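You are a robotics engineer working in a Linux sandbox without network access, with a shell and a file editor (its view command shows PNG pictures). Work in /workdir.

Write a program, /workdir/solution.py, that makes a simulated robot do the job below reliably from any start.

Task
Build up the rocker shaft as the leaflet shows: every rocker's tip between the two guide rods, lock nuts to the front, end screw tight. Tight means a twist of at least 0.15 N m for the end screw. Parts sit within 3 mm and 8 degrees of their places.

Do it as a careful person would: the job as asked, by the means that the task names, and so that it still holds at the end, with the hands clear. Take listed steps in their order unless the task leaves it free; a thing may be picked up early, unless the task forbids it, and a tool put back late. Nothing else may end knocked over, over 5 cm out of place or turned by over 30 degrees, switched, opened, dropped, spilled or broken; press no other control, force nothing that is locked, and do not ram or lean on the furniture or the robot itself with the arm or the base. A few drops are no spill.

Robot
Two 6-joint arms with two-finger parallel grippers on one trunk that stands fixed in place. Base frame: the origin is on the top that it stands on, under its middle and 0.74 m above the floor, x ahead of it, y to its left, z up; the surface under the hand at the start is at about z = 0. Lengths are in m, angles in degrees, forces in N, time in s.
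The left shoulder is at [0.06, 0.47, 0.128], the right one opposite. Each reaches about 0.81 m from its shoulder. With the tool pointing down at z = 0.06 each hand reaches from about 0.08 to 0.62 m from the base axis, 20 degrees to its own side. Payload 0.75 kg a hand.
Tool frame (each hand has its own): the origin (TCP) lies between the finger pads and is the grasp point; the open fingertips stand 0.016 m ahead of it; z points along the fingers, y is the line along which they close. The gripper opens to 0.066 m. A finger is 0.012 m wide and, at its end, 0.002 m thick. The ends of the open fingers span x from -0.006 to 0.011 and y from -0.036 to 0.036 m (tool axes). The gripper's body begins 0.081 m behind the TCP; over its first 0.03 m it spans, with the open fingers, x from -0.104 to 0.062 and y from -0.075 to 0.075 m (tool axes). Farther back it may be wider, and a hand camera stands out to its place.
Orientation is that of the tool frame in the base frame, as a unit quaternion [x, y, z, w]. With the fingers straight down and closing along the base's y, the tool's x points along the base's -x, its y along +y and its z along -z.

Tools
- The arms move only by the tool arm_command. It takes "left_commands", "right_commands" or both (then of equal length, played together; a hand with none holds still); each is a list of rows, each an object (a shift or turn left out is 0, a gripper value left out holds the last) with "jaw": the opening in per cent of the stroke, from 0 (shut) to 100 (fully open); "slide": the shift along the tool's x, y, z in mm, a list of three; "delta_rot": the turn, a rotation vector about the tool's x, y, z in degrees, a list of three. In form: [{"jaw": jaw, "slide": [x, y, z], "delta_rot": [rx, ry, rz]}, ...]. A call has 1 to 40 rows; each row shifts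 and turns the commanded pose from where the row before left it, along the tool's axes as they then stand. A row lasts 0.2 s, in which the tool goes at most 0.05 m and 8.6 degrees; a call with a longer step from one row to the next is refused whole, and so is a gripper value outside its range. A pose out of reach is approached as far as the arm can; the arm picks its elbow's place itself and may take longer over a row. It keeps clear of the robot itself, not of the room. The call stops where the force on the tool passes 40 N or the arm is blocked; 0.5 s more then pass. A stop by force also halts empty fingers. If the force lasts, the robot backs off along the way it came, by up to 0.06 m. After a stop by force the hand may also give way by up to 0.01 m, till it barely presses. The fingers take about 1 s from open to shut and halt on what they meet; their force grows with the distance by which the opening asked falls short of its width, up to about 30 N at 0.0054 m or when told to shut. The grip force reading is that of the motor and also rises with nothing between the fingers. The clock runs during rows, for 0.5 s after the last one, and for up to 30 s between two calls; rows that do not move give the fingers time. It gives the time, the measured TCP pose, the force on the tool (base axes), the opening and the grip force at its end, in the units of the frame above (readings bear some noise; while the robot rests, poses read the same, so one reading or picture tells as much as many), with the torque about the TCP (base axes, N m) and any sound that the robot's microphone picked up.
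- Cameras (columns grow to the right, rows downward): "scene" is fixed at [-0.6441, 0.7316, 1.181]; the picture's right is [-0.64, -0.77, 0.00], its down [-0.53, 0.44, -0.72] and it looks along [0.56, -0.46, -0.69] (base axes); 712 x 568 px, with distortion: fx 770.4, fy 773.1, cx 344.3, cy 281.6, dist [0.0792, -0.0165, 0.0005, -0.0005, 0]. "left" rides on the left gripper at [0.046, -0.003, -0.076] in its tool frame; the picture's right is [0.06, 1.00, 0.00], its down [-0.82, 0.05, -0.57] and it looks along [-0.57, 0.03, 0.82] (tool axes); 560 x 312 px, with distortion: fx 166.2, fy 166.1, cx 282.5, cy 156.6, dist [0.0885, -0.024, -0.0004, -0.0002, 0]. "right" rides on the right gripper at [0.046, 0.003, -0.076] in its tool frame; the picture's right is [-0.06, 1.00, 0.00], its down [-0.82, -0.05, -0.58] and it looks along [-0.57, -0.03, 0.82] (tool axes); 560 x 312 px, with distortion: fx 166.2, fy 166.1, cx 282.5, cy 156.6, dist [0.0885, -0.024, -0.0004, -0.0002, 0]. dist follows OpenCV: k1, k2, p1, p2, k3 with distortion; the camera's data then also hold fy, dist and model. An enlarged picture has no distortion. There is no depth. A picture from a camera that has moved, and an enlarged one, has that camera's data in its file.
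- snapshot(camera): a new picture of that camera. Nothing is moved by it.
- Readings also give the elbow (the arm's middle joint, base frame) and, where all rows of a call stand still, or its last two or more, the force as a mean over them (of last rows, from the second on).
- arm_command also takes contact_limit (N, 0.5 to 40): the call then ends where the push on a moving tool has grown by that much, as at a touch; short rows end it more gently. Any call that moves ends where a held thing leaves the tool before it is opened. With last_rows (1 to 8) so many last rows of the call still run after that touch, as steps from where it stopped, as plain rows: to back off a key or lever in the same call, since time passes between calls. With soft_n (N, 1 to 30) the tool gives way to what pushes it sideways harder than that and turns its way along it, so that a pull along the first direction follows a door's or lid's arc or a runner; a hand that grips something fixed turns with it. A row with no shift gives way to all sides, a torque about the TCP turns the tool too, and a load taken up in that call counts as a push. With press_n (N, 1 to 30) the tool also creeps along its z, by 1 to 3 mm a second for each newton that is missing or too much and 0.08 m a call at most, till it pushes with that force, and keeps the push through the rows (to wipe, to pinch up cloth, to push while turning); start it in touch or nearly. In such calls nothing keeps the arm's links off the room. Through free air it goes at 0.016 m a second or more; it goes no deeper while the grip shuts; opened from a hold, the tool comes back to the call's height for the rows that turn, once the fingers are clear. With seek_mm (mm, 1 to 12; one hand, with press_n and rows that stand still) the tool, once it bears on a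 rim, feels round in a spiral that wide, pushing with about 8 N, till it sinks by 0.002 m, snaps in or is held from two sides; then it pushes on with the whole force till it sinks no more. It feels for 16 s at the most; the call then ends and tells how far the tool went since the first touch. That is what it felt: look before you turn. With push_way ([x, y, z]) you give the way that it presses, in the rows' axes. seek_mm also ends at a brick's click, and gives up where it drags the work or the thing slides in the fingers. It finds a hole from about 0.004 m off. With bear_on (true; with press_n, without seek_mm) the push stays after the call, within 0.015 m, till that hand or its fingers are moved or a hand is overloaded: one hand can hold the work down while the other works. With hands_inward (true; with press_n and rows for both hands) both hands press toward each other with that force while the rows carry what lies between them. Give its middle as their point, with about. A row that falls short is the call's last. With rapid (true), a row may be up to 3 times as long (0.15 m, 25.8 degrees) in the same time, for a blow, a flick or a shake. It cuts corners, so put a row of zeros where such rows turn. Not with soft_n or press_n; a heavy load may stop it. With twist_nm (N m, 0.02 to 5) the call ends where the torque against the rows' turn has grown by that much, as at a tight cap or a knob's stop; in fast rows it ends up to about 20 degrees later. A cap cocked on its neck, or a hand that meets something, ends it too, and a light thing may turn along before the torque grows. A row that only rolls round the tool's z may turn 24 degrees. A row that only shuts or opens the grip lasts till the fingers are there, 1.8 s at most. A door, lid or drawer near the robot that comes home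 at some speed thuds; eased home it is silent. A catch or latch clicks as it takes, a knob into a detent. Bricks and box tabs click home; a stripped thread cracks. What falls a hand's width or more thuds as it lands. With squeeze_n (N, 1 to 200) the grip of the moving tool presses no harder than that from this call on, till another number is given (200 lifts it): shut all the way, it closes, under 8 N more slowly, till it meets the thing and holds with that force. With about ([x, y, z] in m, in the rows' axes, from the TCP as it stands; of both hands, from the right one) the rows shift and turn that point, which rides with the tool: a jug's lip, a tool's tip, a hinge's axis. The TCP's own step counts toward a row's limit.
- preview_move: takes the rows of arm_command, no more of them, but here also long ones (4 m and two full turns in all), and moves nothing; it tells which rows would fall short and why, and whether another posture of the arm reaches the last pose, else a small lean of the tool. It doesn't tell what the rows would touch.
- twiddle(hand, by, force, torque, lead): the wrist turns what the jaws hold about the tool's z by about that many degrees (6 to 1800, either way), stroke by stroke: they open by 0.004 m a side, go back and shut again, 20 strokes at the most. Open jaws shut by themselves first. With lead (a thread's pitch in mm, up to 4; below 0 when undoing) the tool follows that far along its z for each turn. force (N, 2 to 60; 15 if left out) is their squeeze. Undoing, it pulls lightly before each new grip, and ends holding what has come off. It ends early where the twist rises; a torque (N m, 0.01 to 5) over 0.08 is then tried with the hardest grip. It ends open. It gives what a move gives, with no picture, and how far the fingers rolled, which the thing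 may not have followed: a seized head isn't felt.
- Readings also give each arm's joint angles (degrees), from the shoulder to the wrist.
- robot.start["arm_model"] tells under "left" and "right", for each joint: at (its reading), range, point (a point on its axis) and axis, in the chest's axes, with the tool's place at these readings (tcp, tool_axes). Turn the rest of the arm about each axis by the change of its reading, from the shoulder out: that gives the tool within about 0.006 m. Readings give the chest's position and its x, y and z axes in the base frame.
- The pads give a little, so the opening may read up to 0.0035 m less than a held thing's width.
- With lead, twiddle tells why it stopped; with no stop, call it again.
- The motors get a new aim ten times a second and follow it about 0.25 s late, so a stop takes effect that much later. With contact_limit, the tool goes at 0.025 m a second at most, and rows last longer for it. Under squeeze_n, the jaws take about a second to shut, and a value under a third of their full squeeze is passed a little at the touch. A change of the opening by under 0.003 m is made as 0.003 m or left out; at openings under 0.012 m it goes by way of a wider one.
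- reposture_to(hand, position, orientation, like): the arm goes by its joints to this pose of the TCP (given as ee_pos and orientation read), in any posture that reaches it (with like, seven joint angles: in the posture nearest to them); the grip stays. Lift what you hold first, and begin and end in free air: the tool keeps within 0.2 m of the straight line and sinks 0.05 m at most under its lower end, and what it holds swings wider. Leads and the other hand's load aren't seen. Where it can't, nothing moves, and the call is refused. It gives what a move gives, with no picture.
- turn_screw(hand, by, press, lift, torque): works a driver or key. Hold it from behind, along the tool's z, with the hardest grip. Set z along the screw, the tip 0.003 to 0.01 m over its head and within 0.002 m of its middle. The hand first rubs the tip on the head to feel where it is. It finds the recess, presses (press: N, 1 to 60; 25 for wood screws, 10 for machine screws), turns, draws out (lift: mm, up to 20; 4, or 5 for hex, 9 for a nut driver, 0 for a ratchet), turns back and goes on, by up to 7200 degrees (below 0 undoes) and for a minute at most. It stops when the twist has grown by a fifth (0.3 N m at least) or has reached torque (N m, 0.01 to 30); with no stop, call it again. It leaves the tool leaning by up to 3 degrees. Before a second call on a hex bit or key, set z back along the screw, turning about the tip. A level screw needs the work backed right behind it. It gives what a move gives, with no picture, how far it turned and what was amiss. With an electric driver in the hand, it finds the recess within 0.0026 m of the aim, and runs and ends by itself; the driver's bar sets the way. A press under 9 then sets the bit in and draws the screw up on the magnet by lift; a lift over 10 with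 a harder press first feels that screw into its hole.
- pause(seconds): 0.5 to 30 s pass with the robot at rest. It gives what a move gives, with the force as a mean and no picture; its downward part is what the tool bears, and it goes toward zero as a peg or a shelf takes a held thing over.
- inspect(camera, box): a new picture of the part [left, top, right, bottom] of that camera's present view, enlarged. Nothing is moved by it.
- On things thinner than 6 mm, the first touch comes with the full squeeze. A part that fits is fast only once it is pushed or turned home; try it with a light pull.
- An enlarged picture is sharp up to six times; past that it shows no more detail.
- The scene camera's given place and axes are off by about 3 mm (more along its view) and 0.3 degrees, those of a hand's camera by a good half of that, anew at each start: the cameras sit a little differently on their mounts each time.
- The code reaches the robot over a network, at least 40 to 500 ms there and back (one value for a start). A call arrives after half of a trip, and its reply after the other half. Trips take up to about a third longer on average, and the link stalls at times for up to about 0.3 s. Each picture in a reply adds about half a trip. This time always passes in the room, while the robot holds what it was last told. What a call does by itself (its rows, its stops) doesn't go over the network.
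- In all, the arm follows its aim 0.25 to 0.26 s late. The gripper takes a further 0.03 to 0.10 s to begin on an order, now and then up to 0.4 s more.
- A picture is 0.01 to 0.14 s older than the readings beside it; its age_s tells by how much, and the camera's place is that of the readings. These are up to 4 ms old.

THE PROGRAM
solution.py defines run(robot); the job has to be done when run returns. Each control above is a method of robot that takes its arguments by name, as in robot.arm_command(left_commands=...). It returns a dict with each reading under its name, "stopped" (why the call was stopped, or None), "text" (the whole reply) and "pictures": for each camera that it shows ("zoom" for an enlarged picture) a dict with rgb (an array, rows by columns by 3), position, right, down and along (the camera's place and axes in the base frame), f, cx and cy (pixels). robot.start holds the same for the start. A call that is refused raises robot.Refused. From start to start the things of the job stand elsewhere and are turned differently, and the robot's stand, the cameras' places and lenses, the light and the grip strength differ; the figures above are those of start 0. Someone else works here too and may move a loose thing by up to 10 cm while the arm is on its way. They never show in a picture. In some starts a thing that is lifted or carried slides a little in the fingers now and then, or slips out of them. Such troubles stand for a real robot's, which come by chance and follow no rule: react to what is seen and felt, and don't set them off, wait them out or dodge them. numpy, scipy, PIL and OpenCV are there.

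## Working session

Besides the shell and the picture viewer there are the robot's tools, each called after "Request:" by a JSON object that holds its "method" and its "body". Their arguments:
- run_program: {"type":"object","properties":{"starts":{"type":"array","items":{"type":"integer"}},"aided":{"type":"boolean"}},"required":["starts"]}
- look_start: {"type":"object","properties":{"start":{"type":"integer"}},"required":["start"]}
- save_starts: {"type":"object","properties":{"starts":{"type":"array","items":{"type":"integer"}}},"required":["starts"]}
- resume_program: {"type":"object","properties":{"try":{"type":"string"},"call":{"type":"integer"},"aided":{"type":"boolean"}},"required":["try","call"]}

Start 0 reads:
time_s: 0.0
left_ee_pos: [0.2682, 0.1096, 0.3325]
left_orientation: [0.003, 1.0, 0.01, -0.005]
left_ft_force: [0.1, 0.1, 0.7]
left_torque: [-0.05, -0.04, -0.02]
left_gripper_width: 0.0661
left_gripper_force: 0.1
left_joint angles: [60.0, 19.4, 0.0, 42.7, 0.1, 119.2, 59.6]
left_elbow: [0.1381, 0.3349, 0.3907]
right_ee_pos: [0.3005, -0.4698, 0.3243]
right_orientation: [-0.003, 1.0, -0.001, -0.008]
right_ft_force: [-0.1, -0.1, -0.1]
right_torque: [-0.02, 0.04, 0.0]
right_gripper_width: 0.0661
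right_gripper_force: 0.0
right_joint angles: [0.1, -19.0, 0.0, 91.0, -0.1, 109.0, -0.2]
right_elbow: [0.0179, -0.4699, 0.4311]
chest position: [-0.0001, 0.0001, 0.128]
chest axes: [[1.0, 0.0, 0.0], [0.0, 1.0, 0.0], [0.0, 0.0, 1.0]]
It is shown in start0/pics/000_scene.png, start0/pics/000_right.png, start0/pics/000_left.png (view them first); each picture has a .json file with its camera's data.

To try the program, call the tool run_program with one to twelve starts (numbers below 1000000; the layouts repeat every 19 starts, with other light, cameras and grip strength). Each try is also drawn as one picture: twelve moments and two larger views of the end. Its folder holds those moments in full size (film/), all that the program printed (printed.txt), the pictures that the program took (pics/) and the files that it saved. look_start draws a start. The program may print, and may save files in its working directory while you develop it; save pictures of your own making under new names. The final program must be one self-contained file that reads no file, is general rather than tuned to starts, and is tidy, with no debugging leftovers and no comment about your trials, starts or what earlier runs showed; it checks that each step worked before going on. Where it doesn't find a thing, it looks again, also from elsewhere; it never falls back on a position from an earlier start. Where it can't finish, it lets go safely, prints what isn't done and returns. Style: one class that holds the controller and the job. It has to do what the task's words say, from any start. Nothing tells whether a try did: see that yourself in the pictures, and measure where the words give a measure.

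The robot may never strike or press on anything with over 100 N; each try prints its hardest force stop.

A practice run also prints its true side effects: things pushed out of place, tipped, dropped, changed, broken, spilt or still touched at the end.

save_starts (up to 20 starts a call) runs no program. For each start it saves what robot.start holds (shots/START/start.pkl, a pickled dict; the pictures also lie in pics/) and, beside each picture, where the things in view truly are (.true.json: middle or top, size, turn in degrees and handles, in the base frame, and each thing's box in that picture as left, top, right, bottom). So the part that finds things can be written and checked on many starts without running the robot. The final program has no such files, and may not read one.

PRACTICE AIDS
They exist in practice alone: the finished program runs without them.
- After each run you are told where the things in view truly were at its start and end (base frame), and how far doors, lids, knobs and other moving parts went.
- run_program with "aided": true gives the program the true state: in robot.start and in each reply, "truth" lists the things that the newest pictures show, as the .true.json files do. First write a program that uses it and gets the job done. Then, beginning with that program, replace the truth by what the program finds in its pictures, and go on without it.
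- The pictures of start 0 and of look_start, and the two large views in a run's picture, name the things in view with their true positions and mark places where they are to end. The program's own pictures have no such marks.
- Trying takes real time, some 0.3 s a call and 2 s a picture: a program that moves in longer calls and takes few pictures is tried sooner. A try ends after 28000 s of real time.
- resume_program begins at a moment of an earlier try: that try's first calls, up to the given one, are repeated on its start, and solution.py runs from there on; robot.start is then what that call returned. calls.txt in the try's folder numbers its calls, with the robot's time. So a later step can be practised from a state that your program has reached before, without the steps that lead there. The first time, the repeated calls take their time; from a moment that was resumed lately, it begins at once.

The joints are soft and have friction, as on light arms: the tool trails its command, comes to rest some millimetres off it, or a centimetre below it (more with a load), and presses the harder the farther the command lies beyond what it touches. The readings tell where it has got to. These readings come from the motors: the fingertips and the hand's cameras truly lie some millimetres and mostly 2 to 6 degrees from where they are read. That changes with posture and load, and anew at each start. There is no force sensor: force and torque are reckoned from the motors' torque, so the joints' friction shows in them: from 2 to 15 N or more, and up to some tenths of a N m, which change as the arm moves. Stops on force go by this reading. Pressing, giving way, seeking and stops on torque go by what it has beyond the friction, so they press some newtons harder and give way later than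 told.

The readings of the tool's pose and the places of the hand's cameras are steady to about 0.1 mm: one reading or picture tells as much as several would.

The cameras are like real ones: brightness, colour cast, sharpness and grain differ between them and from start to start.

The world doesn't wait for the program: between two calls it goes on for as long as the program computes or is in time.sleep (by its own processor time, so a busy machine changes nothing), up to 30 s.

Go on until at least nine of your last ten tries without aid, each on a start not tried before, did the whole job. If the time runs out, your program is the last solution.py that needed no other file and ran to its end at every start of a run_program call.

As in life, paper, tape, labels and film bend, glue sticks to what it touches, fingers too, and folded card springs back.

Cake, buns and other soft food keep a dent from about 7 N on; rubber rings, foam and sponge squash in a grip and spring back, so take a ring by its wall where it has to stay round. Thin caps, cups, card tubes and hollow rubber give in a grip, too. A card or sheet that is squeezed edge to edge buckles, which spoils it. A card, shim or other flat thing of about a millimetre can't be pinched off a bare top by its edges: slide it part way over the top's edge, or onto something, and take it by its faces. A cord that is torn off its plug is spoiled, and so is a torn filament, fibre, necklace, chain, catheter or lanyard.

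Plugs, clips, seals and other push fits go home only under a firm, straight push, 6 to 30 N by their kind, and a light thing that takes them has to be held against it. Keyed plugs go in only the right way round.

```bash
cd /workdir; ls -laR . | head -50; for f in start0/pics/*.json; do echo $f; cat $f; echo; done; nproc; free -g; python3 --version
```

```text
.:
total 16
drwxr-xr-x  4 agent agent 4096 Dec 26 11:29 .
drwxr-xr-x 22 root  root  4096 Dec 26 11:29 ..
drwxr-xr-x  2 agent agent 4096 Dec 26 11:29 pics
drwxr-xr-x  3 agent agent 4096 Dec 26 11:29 start0

./pics:
total 8
drwxr-xr-x 2 agent agent 4096 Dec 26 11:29 .
drwxr-xr-x 4 agent agent 4096 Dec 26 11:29 ..

./start0:
total 12
drwxr-xr-x 3 agent agent 4096 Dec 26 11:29 .
drwxr-xr-x 4 agent agent 4096 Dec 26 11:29 ..
drwxr-xr-x 2 agent agent 4096 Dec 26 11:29 pics

./start0/pics:
total 1184
drwxr-xr-x 2 agent agent   4096 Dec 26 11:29 .
drwxr-xr-x 3 agent agent   4096 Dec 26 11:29 ..
-rw-r--r-- 1 agent agent    276 Jan  1  1970 000_left.json
-rw-r--r-- 1 agent agent 236529 Jan  1  1970 000_left.png
-rw-r--r-- 1 agent agent    277 Jan  1  1970 000_right.json
-rw-r--r-- 1 agent agent 271178 Jan  1  1970 000_right.png
-rw-r--r-- 1 agent agent    277 Jan  1  1970 000_scene.json
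-rw-r--r-- 1 agent agent 677661 Jan  1  1970 000_scene.png
start0/pics/000_left.json
{"position": [0.2235, 0.1051, 0.4098], "right": [-0.0537, 0.9983, 0.0196], "down": [0.824, 0.0332, 0.5656], "along": [0.5641, 0.0465, -0.8244], "f": 166.2, "cx": 282.5, "cy": 156.6, "fy": 166.1, "dist": [0.0885, -0.024, -0.0004, -0.0002, 0], "model": "radial", "age_s": 0.047}
start0/pics/000_right.json
{"position": [0.2559, -0.4678, 0.4011], "right": [0.0556, 0.9985, -0.002], "down": [0.8264, -0.045, 0.5612], "along": [0.5602, -0.033, -0.8277], "f": 166.2, "cx": 282.5, "cy": 156.6, "fy": 166.1, "dist": [0.0885, -0.024, -0.0004, -0.0002, 0], "model": "radial", "age_s": 0.026}
start0/pics/000_scene.json
{"position": [-0.6441, 0.7316, 1.181], "right": [-0.6354, -0.7722, 0.0], "down": [-0.534, 0.4394, -0.7223], "along": [0.5577, -0.4589, -0.6916], "f": 770.4, "cx": 344.3, "cy": 281.6, "fy": 773.1, "dist": [0.0792, -0.0165, 0.0005, -0.0005, 0], "model": "radial", "age_s": 0.067}
2
               total        used        free      shared  buff/cache   available
Mem:               3           0           3           0           0           3
Swap:              0           0           0
Python 3.13.15
```

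View /workdir/start0/pics/000_scene.png

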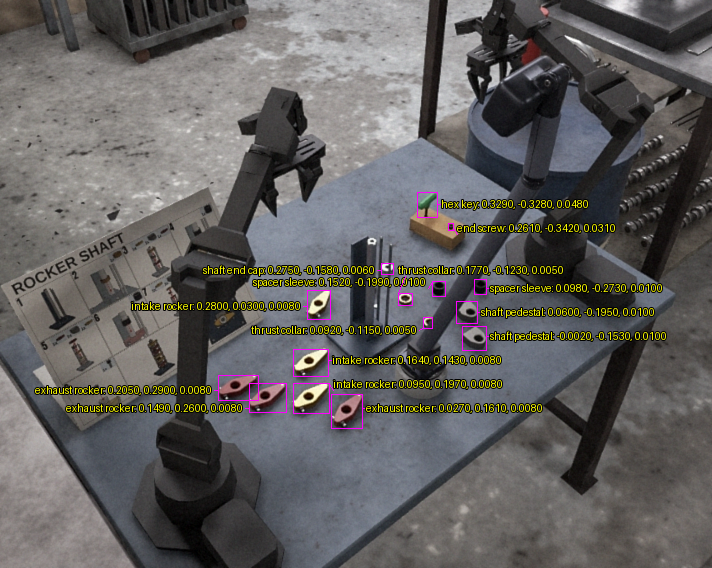

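View /workdir/start0/pics/000_right.png

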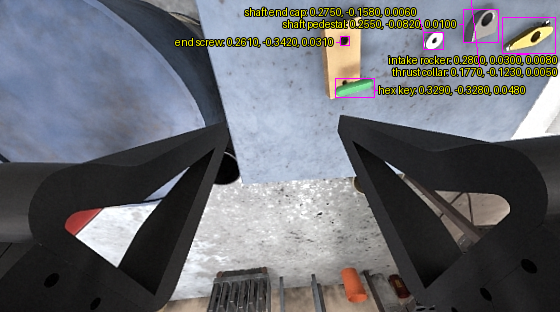

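View /workdir/start0/pics/000_left.png

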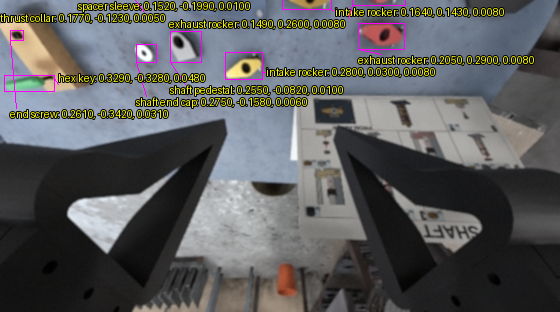

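Request:
{"method": "save_starts", "body": {"starts": [0,1,2,3,4,5,6,7,8,9,10,11,12,13,14,15,16,17,18]}}

```text
shots/0: start.pkl, pics/000_scene.true.json, pics/000_right.true.json, pics/000_left.true.json
shots/1: start.pkl, pics/000_scene.true.json, pics/000_right.true.json, pics/000_left.true.json
shots/2: start.pkl, pics/000_scene.true.json, pics/000_right.true.json, pics/000_left.true.json
shots/3: start.pkl, pics/000_scene.true.json, pics/000_right.true.json, pics/000_left.true.json
shots/4: start.pkl, pics/000_scene.true.json, pics/000_right.true.json, pics/000_left.true.json
shots/5: start.pkl, pics/000_scene.true.json, pics/000_right.true.json, pics/000_left.true.json
shots/6: start.pkl, pics/000_scene.true.json, pics/000_right.true.json, pics/000_left.true.json
shots/7: start.pkl, pics/000_scene.true.json, pics/000_right.true.json, pics/000_left.true.json
shots/8: start.pkl, pics/000_scene.true.json, pics/000_right.true.json, pics/000_left.true.json
shots/9: start.pkl, pics/000_scene.true.json, pics/000_right.true.json, pics/000_left.true.json
shots/10: start.pkl, pics/000_scene.true.json, pics/000_right.true.json, pics/000_left.true.json
shots/11: start.pkl, pics/000_scene.true.json, pics/000_right.true.json, pics/000_left.true.json
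shots/12: start.pkl, pics/000_scene.true.json, pics/000_right.true.json, pics/000_left.true.json
shots/13: start.pkl, pics/000_scene.true.json, pics/000_right.true.json, pics/000_left.true.json
shots/14: start.pkl, pics/000_scene.true.json, pics/000_right.true.json, pics/000_left.true.json
shots/15: start.pkl, pics/000_scene.true.json, pics/000_right.true.json, pics/000_left.true.json
shots/16: start.pkl, pics/000_scene.true.json, pics/000_right.true.json, pics/000_left.true.json
shots/17: start.pkl, pics/000_scene.true.json, pics/000_right.true.json, pics/000_left.true.json
shots/18: start.pkl, pics/000_scene.true.json, pics/000_right.true.json, pics/000_left.true.json
```

```bash
cd /workdir; ls -R shots/0; cat shots/0/pics/000_scene.true.json; echo; python3 -c "
import pickle
s=pickle.load(open('shots/0/start.pkl','rb'))
for k,v in s.items():
    if k=='pictures':
        for c,p in v.items():
            print(c,{a:(b if a!='rgb' else b.shape) for a,b in p.items()})
    else: print(k,':',v)
"; pip list 2>/dev/null
```

```text
shots/0:
pics
start.pkl

shots/0/pics:
000_left.json
000_left.png
000_left.true.json
000_right.json
000_right.png
000_right.true.json
000_scene.json
000_scene.png
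000_scene.true.json
{"time_s": 0.0, "things": [{"name": "thrust collar", "centre": [0.092, -0.115, 0.005], "size": [0.028, 0.028, 0.01], "yaw": -106.0, "tilt": 0, "foot_top_z": [0.0, 0.01], "box": [423, 317, 432, 328]}, {"name": "exhaust rocker", "centre": [0.027, 0.161, 0.008], "size": [0.078, 0.034, 0.016], "yaw": -78.0, "tilt": 0, "foot_top_z": [0.0, 0.016], "box": [331, 394, 362, 428]}, {"name": "shaft pedestal", "centre": [-0.002, -0.153, 0.01], "size": [0.038, 0.042, 0.02], "yaw": -91.0, "tilt": 0, "foot_top_z": [0.0, 0.02], "box": [462, 326, 486, 350]}, {"name": "intake rocker", "centre": [0.095, 0.197, 0.008], "size": [0.078, 0.034, 0.016], "yaw": -89.0, "tilt": 0, "foot_top_z": [0.0, 0.016], "box": [293, 383, 329, 413]}, {"name": "spacer sleeve", "centre": [0.152, -0.199, 0.01], "size": [0.026, 0.026, 0.02], "yaw": -124.0, "tilt": 0, "foot_top_z": [0.0, 0.02], "box": [432, 281, 445, 296]}, {"name": "intake rocker", "centre": [0.164, 0.143, 0.008], "size": [0.078, 0.034, 0.016], "yaw": -89.0, "tilt": 0, "foot_top_z": [0.0, 0.016], "box": [293, 349, 328, 376]}, {"name": "shaft pedestal", "centre": [0.06, -0.195, 0.01], "size": [0.038, 0.042, 0.02], "yaw": -99.0, "tilt": 0, "foot_top_z": [0.0, 0.02], "box": [456, 301, 477, 323]}, {"name": "exhaust rocker", "centre": [0.149, 0.26, 0.008], "size": [0.078, 0.034, 0.016], "yaw": -91.0, "tilt": 0, "foot_top_z": [0.0, 0.016], "box": [249, 383, 286, 412]}, {"name": "spacer sleeve", "centre": [0.098, -0.273, 0.01], "size": [0.026, 0.026, 0.02], "yaw": -121.0, "tilt": 0, "foot_top_z": [0.0, 0.02], "box": [474, 279, 486, 294]}, {"name": "exhaust rocker", "centre": [0.205, 0.29, 0.008], "size": [0.078, 0.034, 0.016], "yaw": -98.0, "tilt": 0, "foot_top_z": [0.0, 0.016], "box": [218, 375, 258, 400]}, {"name": "shaft pedestal",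 "centre": [0.255, -0.082, 0.01], "size": [0.038, 0.042, 0.02], "yaw": -72.0, "tilt": 0, "foot_top_z": [0.0, 0.02]}, {"name": "intake rocker", "centre": [0.28, 0.03, 0.008], "size": [0.078, 0.034, 0.016], "yaw": -67.0, "tilt": 0, "foot_top_z": [0.0, 0.016], "box": [307, 290, 330, 319]}, {"name": "thrust collar", "centre": [0.177, -0.123, 0.005], "size": [0.028, 0.028, 0.01], "yaw": -93.0, "tilt": 0, "foot_top_z": [0.0, 0.01], "box": [398, 293, 412, 305]}, {"name": "shaft end cap", "centre": [0.275, -0.158, 0.006], "size": [0.028, 0.028, 0.011], "yaw": -105.0, "tilt": 0, "foot_top_z": [0.0, 0.011], "box": [381, 263, 393, 274]}, {"name": "end screw", "centre": [0.261, -0.342, 0.031], "size": [0.013, 0.013, 0.026], "yaw": -78.0, "tilt": 0, "foot_top_z": [0.018, 0.044], "box": [448, 223, 453, 230]}, {"name": "hex key", "centre": [0.329, -0.328, 0.048], "size": [0.064, 0.016, 0.084], "yaw": -78.0, "tilt": 0, "foot_top_z": [0.006, 0.09], "box": [417, 192, 437, 217]}]}
stopped : None
text : time_s: 0.0
left_ee_pos: [0.2682, 0.1096, 0.3325]
left_orientation: [0.003, 1.0, 0.01, -0.005]
left_ft_force: [0.1, 0.1, 0.7]
left_torque: [-0.05, -0.04, -0.02]
left_gripper_width: 0.0661
left_gripper_force: 0.1
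left_joint angles: [60.0, 19.4, 0.0, 42.7, 0.1, 119.2, 59.6]
left_elbow: [0.1381, 0.3349, 0.3907]
right_ee_pos: [0.3005, -0.4698, 0.3243]
right_orientation: [-0.003, 1.0, -0.001, -0.008]
right_ft_force: [-0.1, -0.1, -0.1]
right_torque: [-0.02, 0.04, 0.0]
right_gripper_width: 0.0661
right_gripper_force: 0.0
right_joint angles: [0.1, -19.0, 0.0, 91.0, -0.1, 109.0, -0.2]
right_elbow: [0.0179, -0.4699, 0.4311]
chest position: [-0.0001, 0.0001, 0.128]
chest axes: [[1.0, 0.0, 0.0], [0.0, 1.0, 0.0], [0.0, 0.0, 1.0]]
time_s : 0.0
left_ee_pos : [0.2682, 0.1096, 0.3325]
left_orientation : [0.003, 1.0, 0.01, -0.005]
left_ft_force : [0.1, 0.1, 0.7]
left_torque : [-0.05, -0.04, -0.02]
left_gripper_width : 0.0661
left_gripper_force : 0.1
left_joint angles : [60.0, 19.4, 0.0, 42.7, 0.1, 119.2, 59.6]
left_elbow : [0.1381, 0.3349, 0.3907]
right_ee_pos : [0.3005, -0.4698, 0.3243]
right_orientation : [-0.003, 1.0, -0.001, -0.008]
right_ft_force : [-0.1, -0.1, -0.1]
right_torque : [-0.02, 0.04, 0.0]
right_gripper_width : 0.0661
right_gripper_force : 0.0
right_joint angles : [0.1, -19.0, 0.0, 91.0, -0.1, 109.0, -0.2]
right_elbow : [0.0179, -0.4699, 0.4311]
chest position : [-0.0001, 0.0001, 0.128]
chest axes : [[1.0, 0.0, 0.0], [0.0, 1.0, 0.0], [0.0, 0.0, 1.0]]
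scene {'position': array([-0.6441,  0.7316,  1.181 ]), 'right': array([-0.6354, -0.7722,  0.    ]), 'down': array([-0.534 ,  0.4394, -0.7223]), 'along': array([ 0.5577, -0.4589, -0.6916]), 'f': 770.4, 'cx': 344.3, 'cy': 281.6, 'fy': 773.1, 'dist': array([ 0.0792, -0.0165,  0.0005, -0.0005,  0.    ]), 'model': 'radial', 'age_s': 0.067, 'rgb': (568, 712, 3)}
right {'position': array([ 0.2559, -0.4678,  0.4011]), 'right': array([ 0.0556,  0.9985, -0.002 ]), 'down': array([ 0.8264, -0.045 ,  0.5612]), 'along': array([ 0.5602, -0.033 , -0.8277]), 'f': 166.2, 'cx': 282.5, 'cy': 156.6, 'fy': 166.1, 'dist': array([ 0.0885, -0.024 , -0.0004, -0.0002,  0.    ]), 'model': 'radial', 'age_s': 0.026, 'rgb': (312, 560, 3)}
left {'position': array([0.2235, 0.1051, 0.4098]), 'right': array([-0.0537,  0.9983,  0.0196]), 'down': array([0.824 , 0.0332, 0.5656]), 'along': array([ 0.5641,  0.0465, -0.8244]), 'f': 166.2, 'cx': 282.5, 'cy': 156.6, 'fy': 166.1, 'dist': array([ 0.0885, -0.024 , -0.0004, -0.0002,  0.    ]), 'model': 'radial', 'age_s': 0.047, 'rgb': (312, 560, 3)}
arm_model : {'left': {'at': [59.96, 19.37, 0.0, 42.65, 0.06, 119.24, 59.65], 'range': [[-175.0, 175.0], [-104.0, 70.0], [0.0, 0.0], [2.0, 178.0], [-175.0, 175.0], [-105.0, 126.0], [-175.0, 175.0]], 'point': [[0.06, 0.47, -0.048], [0.06, 0.47, 0.0], [0.06, 0.47, 0.0], [0.1379, 0.3352, 0.2633], [0.2263, 0.1823, 0.3571], [0.2705, 0.1059, 0.4041], [0.2693, 0.1078, 0.2993]], 'axis': [[0.0, 0.0, -1.0], [0.8657, 0.5006, 0.0], [0.0, 0.0, 0.0], [0.8657, 0.5006, 0.0], [-0.442, 0.7645, -0.4691], [0.8659, 0.5001, -0.0009], [0.0118, -0.0186, 0.9998]], 'slides': [False, False, False, False, False, False, False], 'tcp': [0.2683, 0.1096, 0.2044], 'tool_axes': [[-0.9999, 0.0051, 0.0111], [0.0053, 0.9998, 0.0186], [-0.011, 0.0186, -0.9998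]]}, 'right': {'at': [0.14, -19.03, 0.0, 90.97, -0.07, 108.99, -0.21], 'range': [[-175.0, 175.0], [-104.0, 70.0], [0.0, 0.0], [2.0, 178.0], [-175.0, 175.0], [-105.0, 126.0], [-175.0, 175.0]], 'point': [[0.06, -0.47, -0.048], [0.06, -0.47, 0.0], [0.06, -0.47, 0.0], [0.0185, -0.4701, 0.3031], [0.2086, -0.4696, 0.3651], [0.3037, -0.4694, 0.3961], [0.302, -0.4695, 0.2913]], 'axis': [[0.0, 0.0, 1.0], [-0.0025, 1.0, 0.0], [0.0, 0.0, 0.0], [-0.0025, 1.0, 0.0], [0.9507, 0.0024, 0.3101], [-0.0021, 1.0, -0.0012], [-0.0163, -0.0012, -0.9999]], 'slides': [False, False, False, False, False, False, False], 'tcp': [0.3005, -0.4696, 0.1964], 'tool_axes': [[-0.9999, -0.0049, 0.0155], [-0.005, 1.0, -0.0012], [-0.0155, -0.0012, -0.9999]]}}
```

View /workdir/shots/0/pics/000_scene.png

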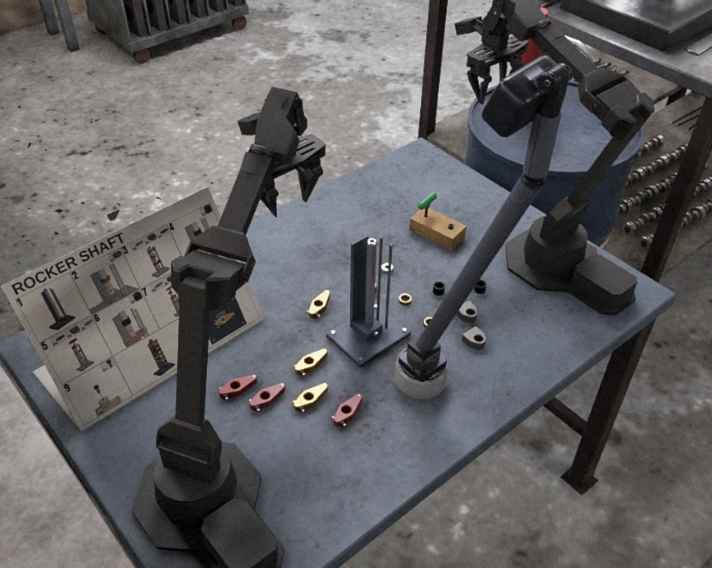

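```bash
cd /workdir; mkdir -p v; python3 -c "
import cv2,numpy as np
for k,rng in enumerate([range(1,7),range(7,13),range(13,19)]):
    ims=[cv2.imread(f'shots/{i}/pics/000_scene.png') for i in rng]
    print([i.shape for i in ims])
    ims=[cv2.resize(i,(712,568)) for i in ims]
    m=np.vstack([np.hstack(ims[:3]),np.hstack(ims[3:])])
    cv2.imwrite(f'v/m{k}.png',m)
"
python3 -c "
import json,collections,pickle
for i in range(19):
    t=json.load(open(f'shots/{i}/pics/000_scene.true.json'))['things']
    s=pickle.load(open(f'shots/{i}/start.pkl','rb'))
    print(i,dict(collections.Counter(x['name'] for x in t)), s['pictures']['scene']['position'], s['left_ee_pos'], s['right_ee_pos'], s['left_elbow'])
"; pip list 2>/dev/null; which gcc g++ cc
```

```text
[(568, 712, 3), (568, 712, 3), (568, 712, 3), (568, 712, 3), (568, 712, 3), (568, 712, 3)]
[(568, 712, 3), (568, 712, 3), (568, 712, 3), (568, 712, 3), (568, 712, 3), (568, 712, 3)]
[(568, 712, 3), (568, 712, 3), (568, 712, 3), (568, 712, 3), (568, 712, 3), (568, 712, 3)]
0 {'thrust collar': 2, 'exhaust rocker': 3, 'shaft pedestal': 3, 'intake rocker': 3, 'spacer sleeve': 2, 'shaft end cap': 1, 'end screw': 1, 'hex key': 1} [-0.6441  0.7316  1.181 ] [0.2682, 0.1096, 0.3325] [0.3005, -0.4698, 0.3243] [0.1381, 0.3349, 0.3907]
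1 {'thrust collar': 2, 'shaft pedestal': 3, 'intake rocker': 3, 'spacer sleeve': 2, 'exhaust rocker': 2, 'shaft end cap': 1, 'end screw': 1, 'hex key': 1, 'screw block': 1} [-0.2967 -0.4962  1.0636] [0.2852, 0.2103, 0.3329] [0.3004, -0.4701, 0.3243] [0.104, 0.4191, 0.426]
2 {'thrust collar': 2, 'exhaust rocker': 3, 'shaft pedestal': 3, 'intake rocker': 3, 'spacer sleeve': 2, 'shaft end cap': 1, 'end screw': 1, 'hex key': 1} [-0.2019 -0.5551  0.9965] [0.2547, 0.1379, 0.333] [0.3, -0.4702, 0.3239] [0.1181, 0.3712, 0.412]
3 {'thrust collar': 2, 'exhaust rocker': 3, 'shaft pedestal': 3, 'intake rocker': 3, 'spacer sleeve': 1, 'shaft end cap': 1, 'end screw': 1, 'hex key': 1, 'screw block': 1} [-0.2545  0.6213  1.071 ] [0.2596, 0.1303, 0.3326] [0.3003, -0.4694, 0.324] [0.1228, 0.3621, 0.407]
4 {'thrust collar': 2, 'exhaust rocker': 3, 'shaft pedestal': 3, 'intake rocker': 3, 'spacer sleeve': 2, 'shaft end cap': 1, 'end screw': 1, 'hex key': 1} [-0.3169 -0.4539  0.971 ] [0.2537, 0.1408, 0.3329] [0.2649, -0.1167, 0.3327] [0.1159, 0.3751, 0.4132]
5 {'thrust collar': 2, 'exhaust rocker': 3, 'shaft pedestal': 3, 'intake rocker': 3, 'spacer sleeve': 2, 'shaft end cap': 1, 'end screw': 1, 'hex key': 1} [-0.5252 -0.3681  0.9965] [0.2541, 0.1397, 0.3328] [0.3005, -0.47, 0.324] [0.1169, 0.374, 0.4131]
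6 {'thrust collar': 2, 'exhaust rocker': 3, 'shaft pedestal': 3, 'intake rocker': 3, 'spacer sleeve': 2, 'shaft end cap': 1, 'end screw': 1, 'hex key': 1} [-0.4823 -0.6767  0.767 ] [0.2784, 0.2195, 0.3332] [0.3005, -0.4695, 0.3242] [0.0961, 0.428, 0.4291]
7 {'thrust collar': 2, 'exhaust rocker': 3, 'shaft pedestal': 3, 'intake rocker': 3, 'spacer sleeve': 2, 'shaft end cap': 1, 'end screw': 1, 'hex key': 1} [-0.4796  1.0358  1.0033] [0.3086, 0.1751, 0.333] [0.3, -0.4706, 0.3239] [0.134, 0.382, 0.4111]
8 {'thrust collar': 2, 'exhaust rocker': 3, 'shaft pedestal': 3, 'intake rocker': 3, 'spacer sleeve': 2, 'shaft end cap': 1, 'end screw': 1, 'leaflet': 1} [-0.4594 -0.5075  1.3461] [0.3112, 0.2808, 0.3336] [0.3001, -0.4698, 0.324] [0.0891, 0.4479, 0.432]
9 {'thrust collar': 2, 'exhaust rocker': 3, 'shaft pedestal': 3, 'intake rocker': 3, 'spacer sleeve': 2, 'shaft end cap': 1, 'end screw': 1, 'hex key': 1} [-0.4046  0.7941  0.7454] [0.2588, 0.1312, 0.3328] [0.2596, -0.1265, 0.3326] [0.1228, 0.3629, 0.408]
10 {'thrust collar': 2, 'exhaust rocker': 3, 'shaft pedestal': 3, 'intake rocker': 3, 'spacer sleeve': 2, 'shaft end cap': 1, 'end screw': 1, 'hex key': 1} [-0.5042 -0.7673  0.5786] [0.2711, 0.2287, 0.3601] [0.3001, -0.4694, 0.3239] [0.0961, 0.4291, 0.4291]
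11 {'thrust collar': 2, 'exhaust rocker': 3, 'shaft pedestal': 3, 'intake rocker': 3, 'spacer sleeve': 2, 'shaft end cap': 1, 'end screw': 1, 'leaflet': 1} [-0.3016 -0.5886  1.0077] [0.3121, 0.2795, 0.3338] [0.3001, -0.4709, 0.3242] [0.09, 0.4468, 0.4321]
12 {'thrust collar': 2, 'exhaust rocker': 3, 'shaft pedestal': 3, 'intake rocker': 3, 'spacer sleeve': 2, 'shaft end cap': 1, 'hex key': 1, 'leaflet': 1} [-0.3743 -0.7166  1.2798] [0.2715, 0.2275, 0.3626] [0.301, -0.4708, 0.357] [0.097, 0.4271, 0.4289]
13 {'thrust collar': 1, 'exhaust rocker': 3, 'shaft pedestal': 3, 'intake rocker': 3, 'spacer sleeve': 2, 'shaft end cap': 1, 'end screw': 1, 'hex key': 1, 'screw block': 1} [-0.2097 -0.6965  0.9669] [0.2697, 0.1044, 0.3325] [0.2682, -0.1072, 0.3324] [0.1411, 0.3279, 0.3868]
14 {'thrust collar': 2, 'exhaust rocker': 3, 'shaft pedestal': 3, 'intake rocker': 3, 'spacer sleeve': 2, 'shaft end cap': 1, 'end screw': 1, 'leaflet': 1} [-0.3455 -0.7434  0.7963] [0.2959, 0.2966, 0.3657] [0.3004, -0.4703, 0.3239] [0.0819, 0.4538, 0.4329]
15 {'thrust collar': 2, 'exhaust rocker': 3, 'shaft pedestal': 3, 'intake rocker': 3, 'spacer sleeve': 2, 'shaft end cap': 1, 'end screw': 1, 'hex key': 1} [-0.4315 -0.4677  0.9727] [0.2747, 0.2241, 0.3334] [0.3005, -0.4705, 0.3243] [0.0922, 0.4328, 0.4302]
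16 {'thrust collar': 2, 'exhaust rocker': 3, 'shaft pedestal': 3, 'intake rocker': 3, 'spacer sleeve': 2, 'shaft end cap': 1, 'end screw': 1, 'hex key': 1} [-0.476  -0.6173  1.2122] [0.2717, 0.1002, 0.332] [0.2684, -0.1072, 0.3325] [0.1451, 0.3218, 0.382]
17 {'thrust collar': 2, 'exhaust rocker': 3, 'shaft pedestal': 3, 'intake rocker': 3, 'spacer sleeve': 2, 'shaft end cap': 1, 'end screw': 1, 'hex key': 1} [-0.1457  0.7192  1.0752] [0.3095, 0.2823, 0.3332] [0.3002, -0.4692, 0.3239] [0.0872, 0.4501, 0.4321]
18 {'thrust collar': 2, 'exhaust rocker': 3, 'shaft pedestal': 3, 'intake rocker': 3, 'spacer sleeve': 2, 'shaft end cap': 1, 'end screw': 1, 'hex key': 1} [-0.3724 -0.6909  0.7948] [0.2918, 0.2017, 0.3329] [0.3003, -0.4702, 0.3239] [0.112, 0.4101, 0.423]which: no gcc in (/usr/local/sbin:/usr/local/bin:/usr/sbin:/usr/bin:/sbin:/bin)
which: no g++ in (/usr/local/sbin:/usr/local/bin:/usr/sbin:/usr/bin:/sbin:/bin)
which: no cc in (/usr/local/sbin:/usr/local/bin:/usr/sbin:/usr/bin:/sbin:/bin)
```

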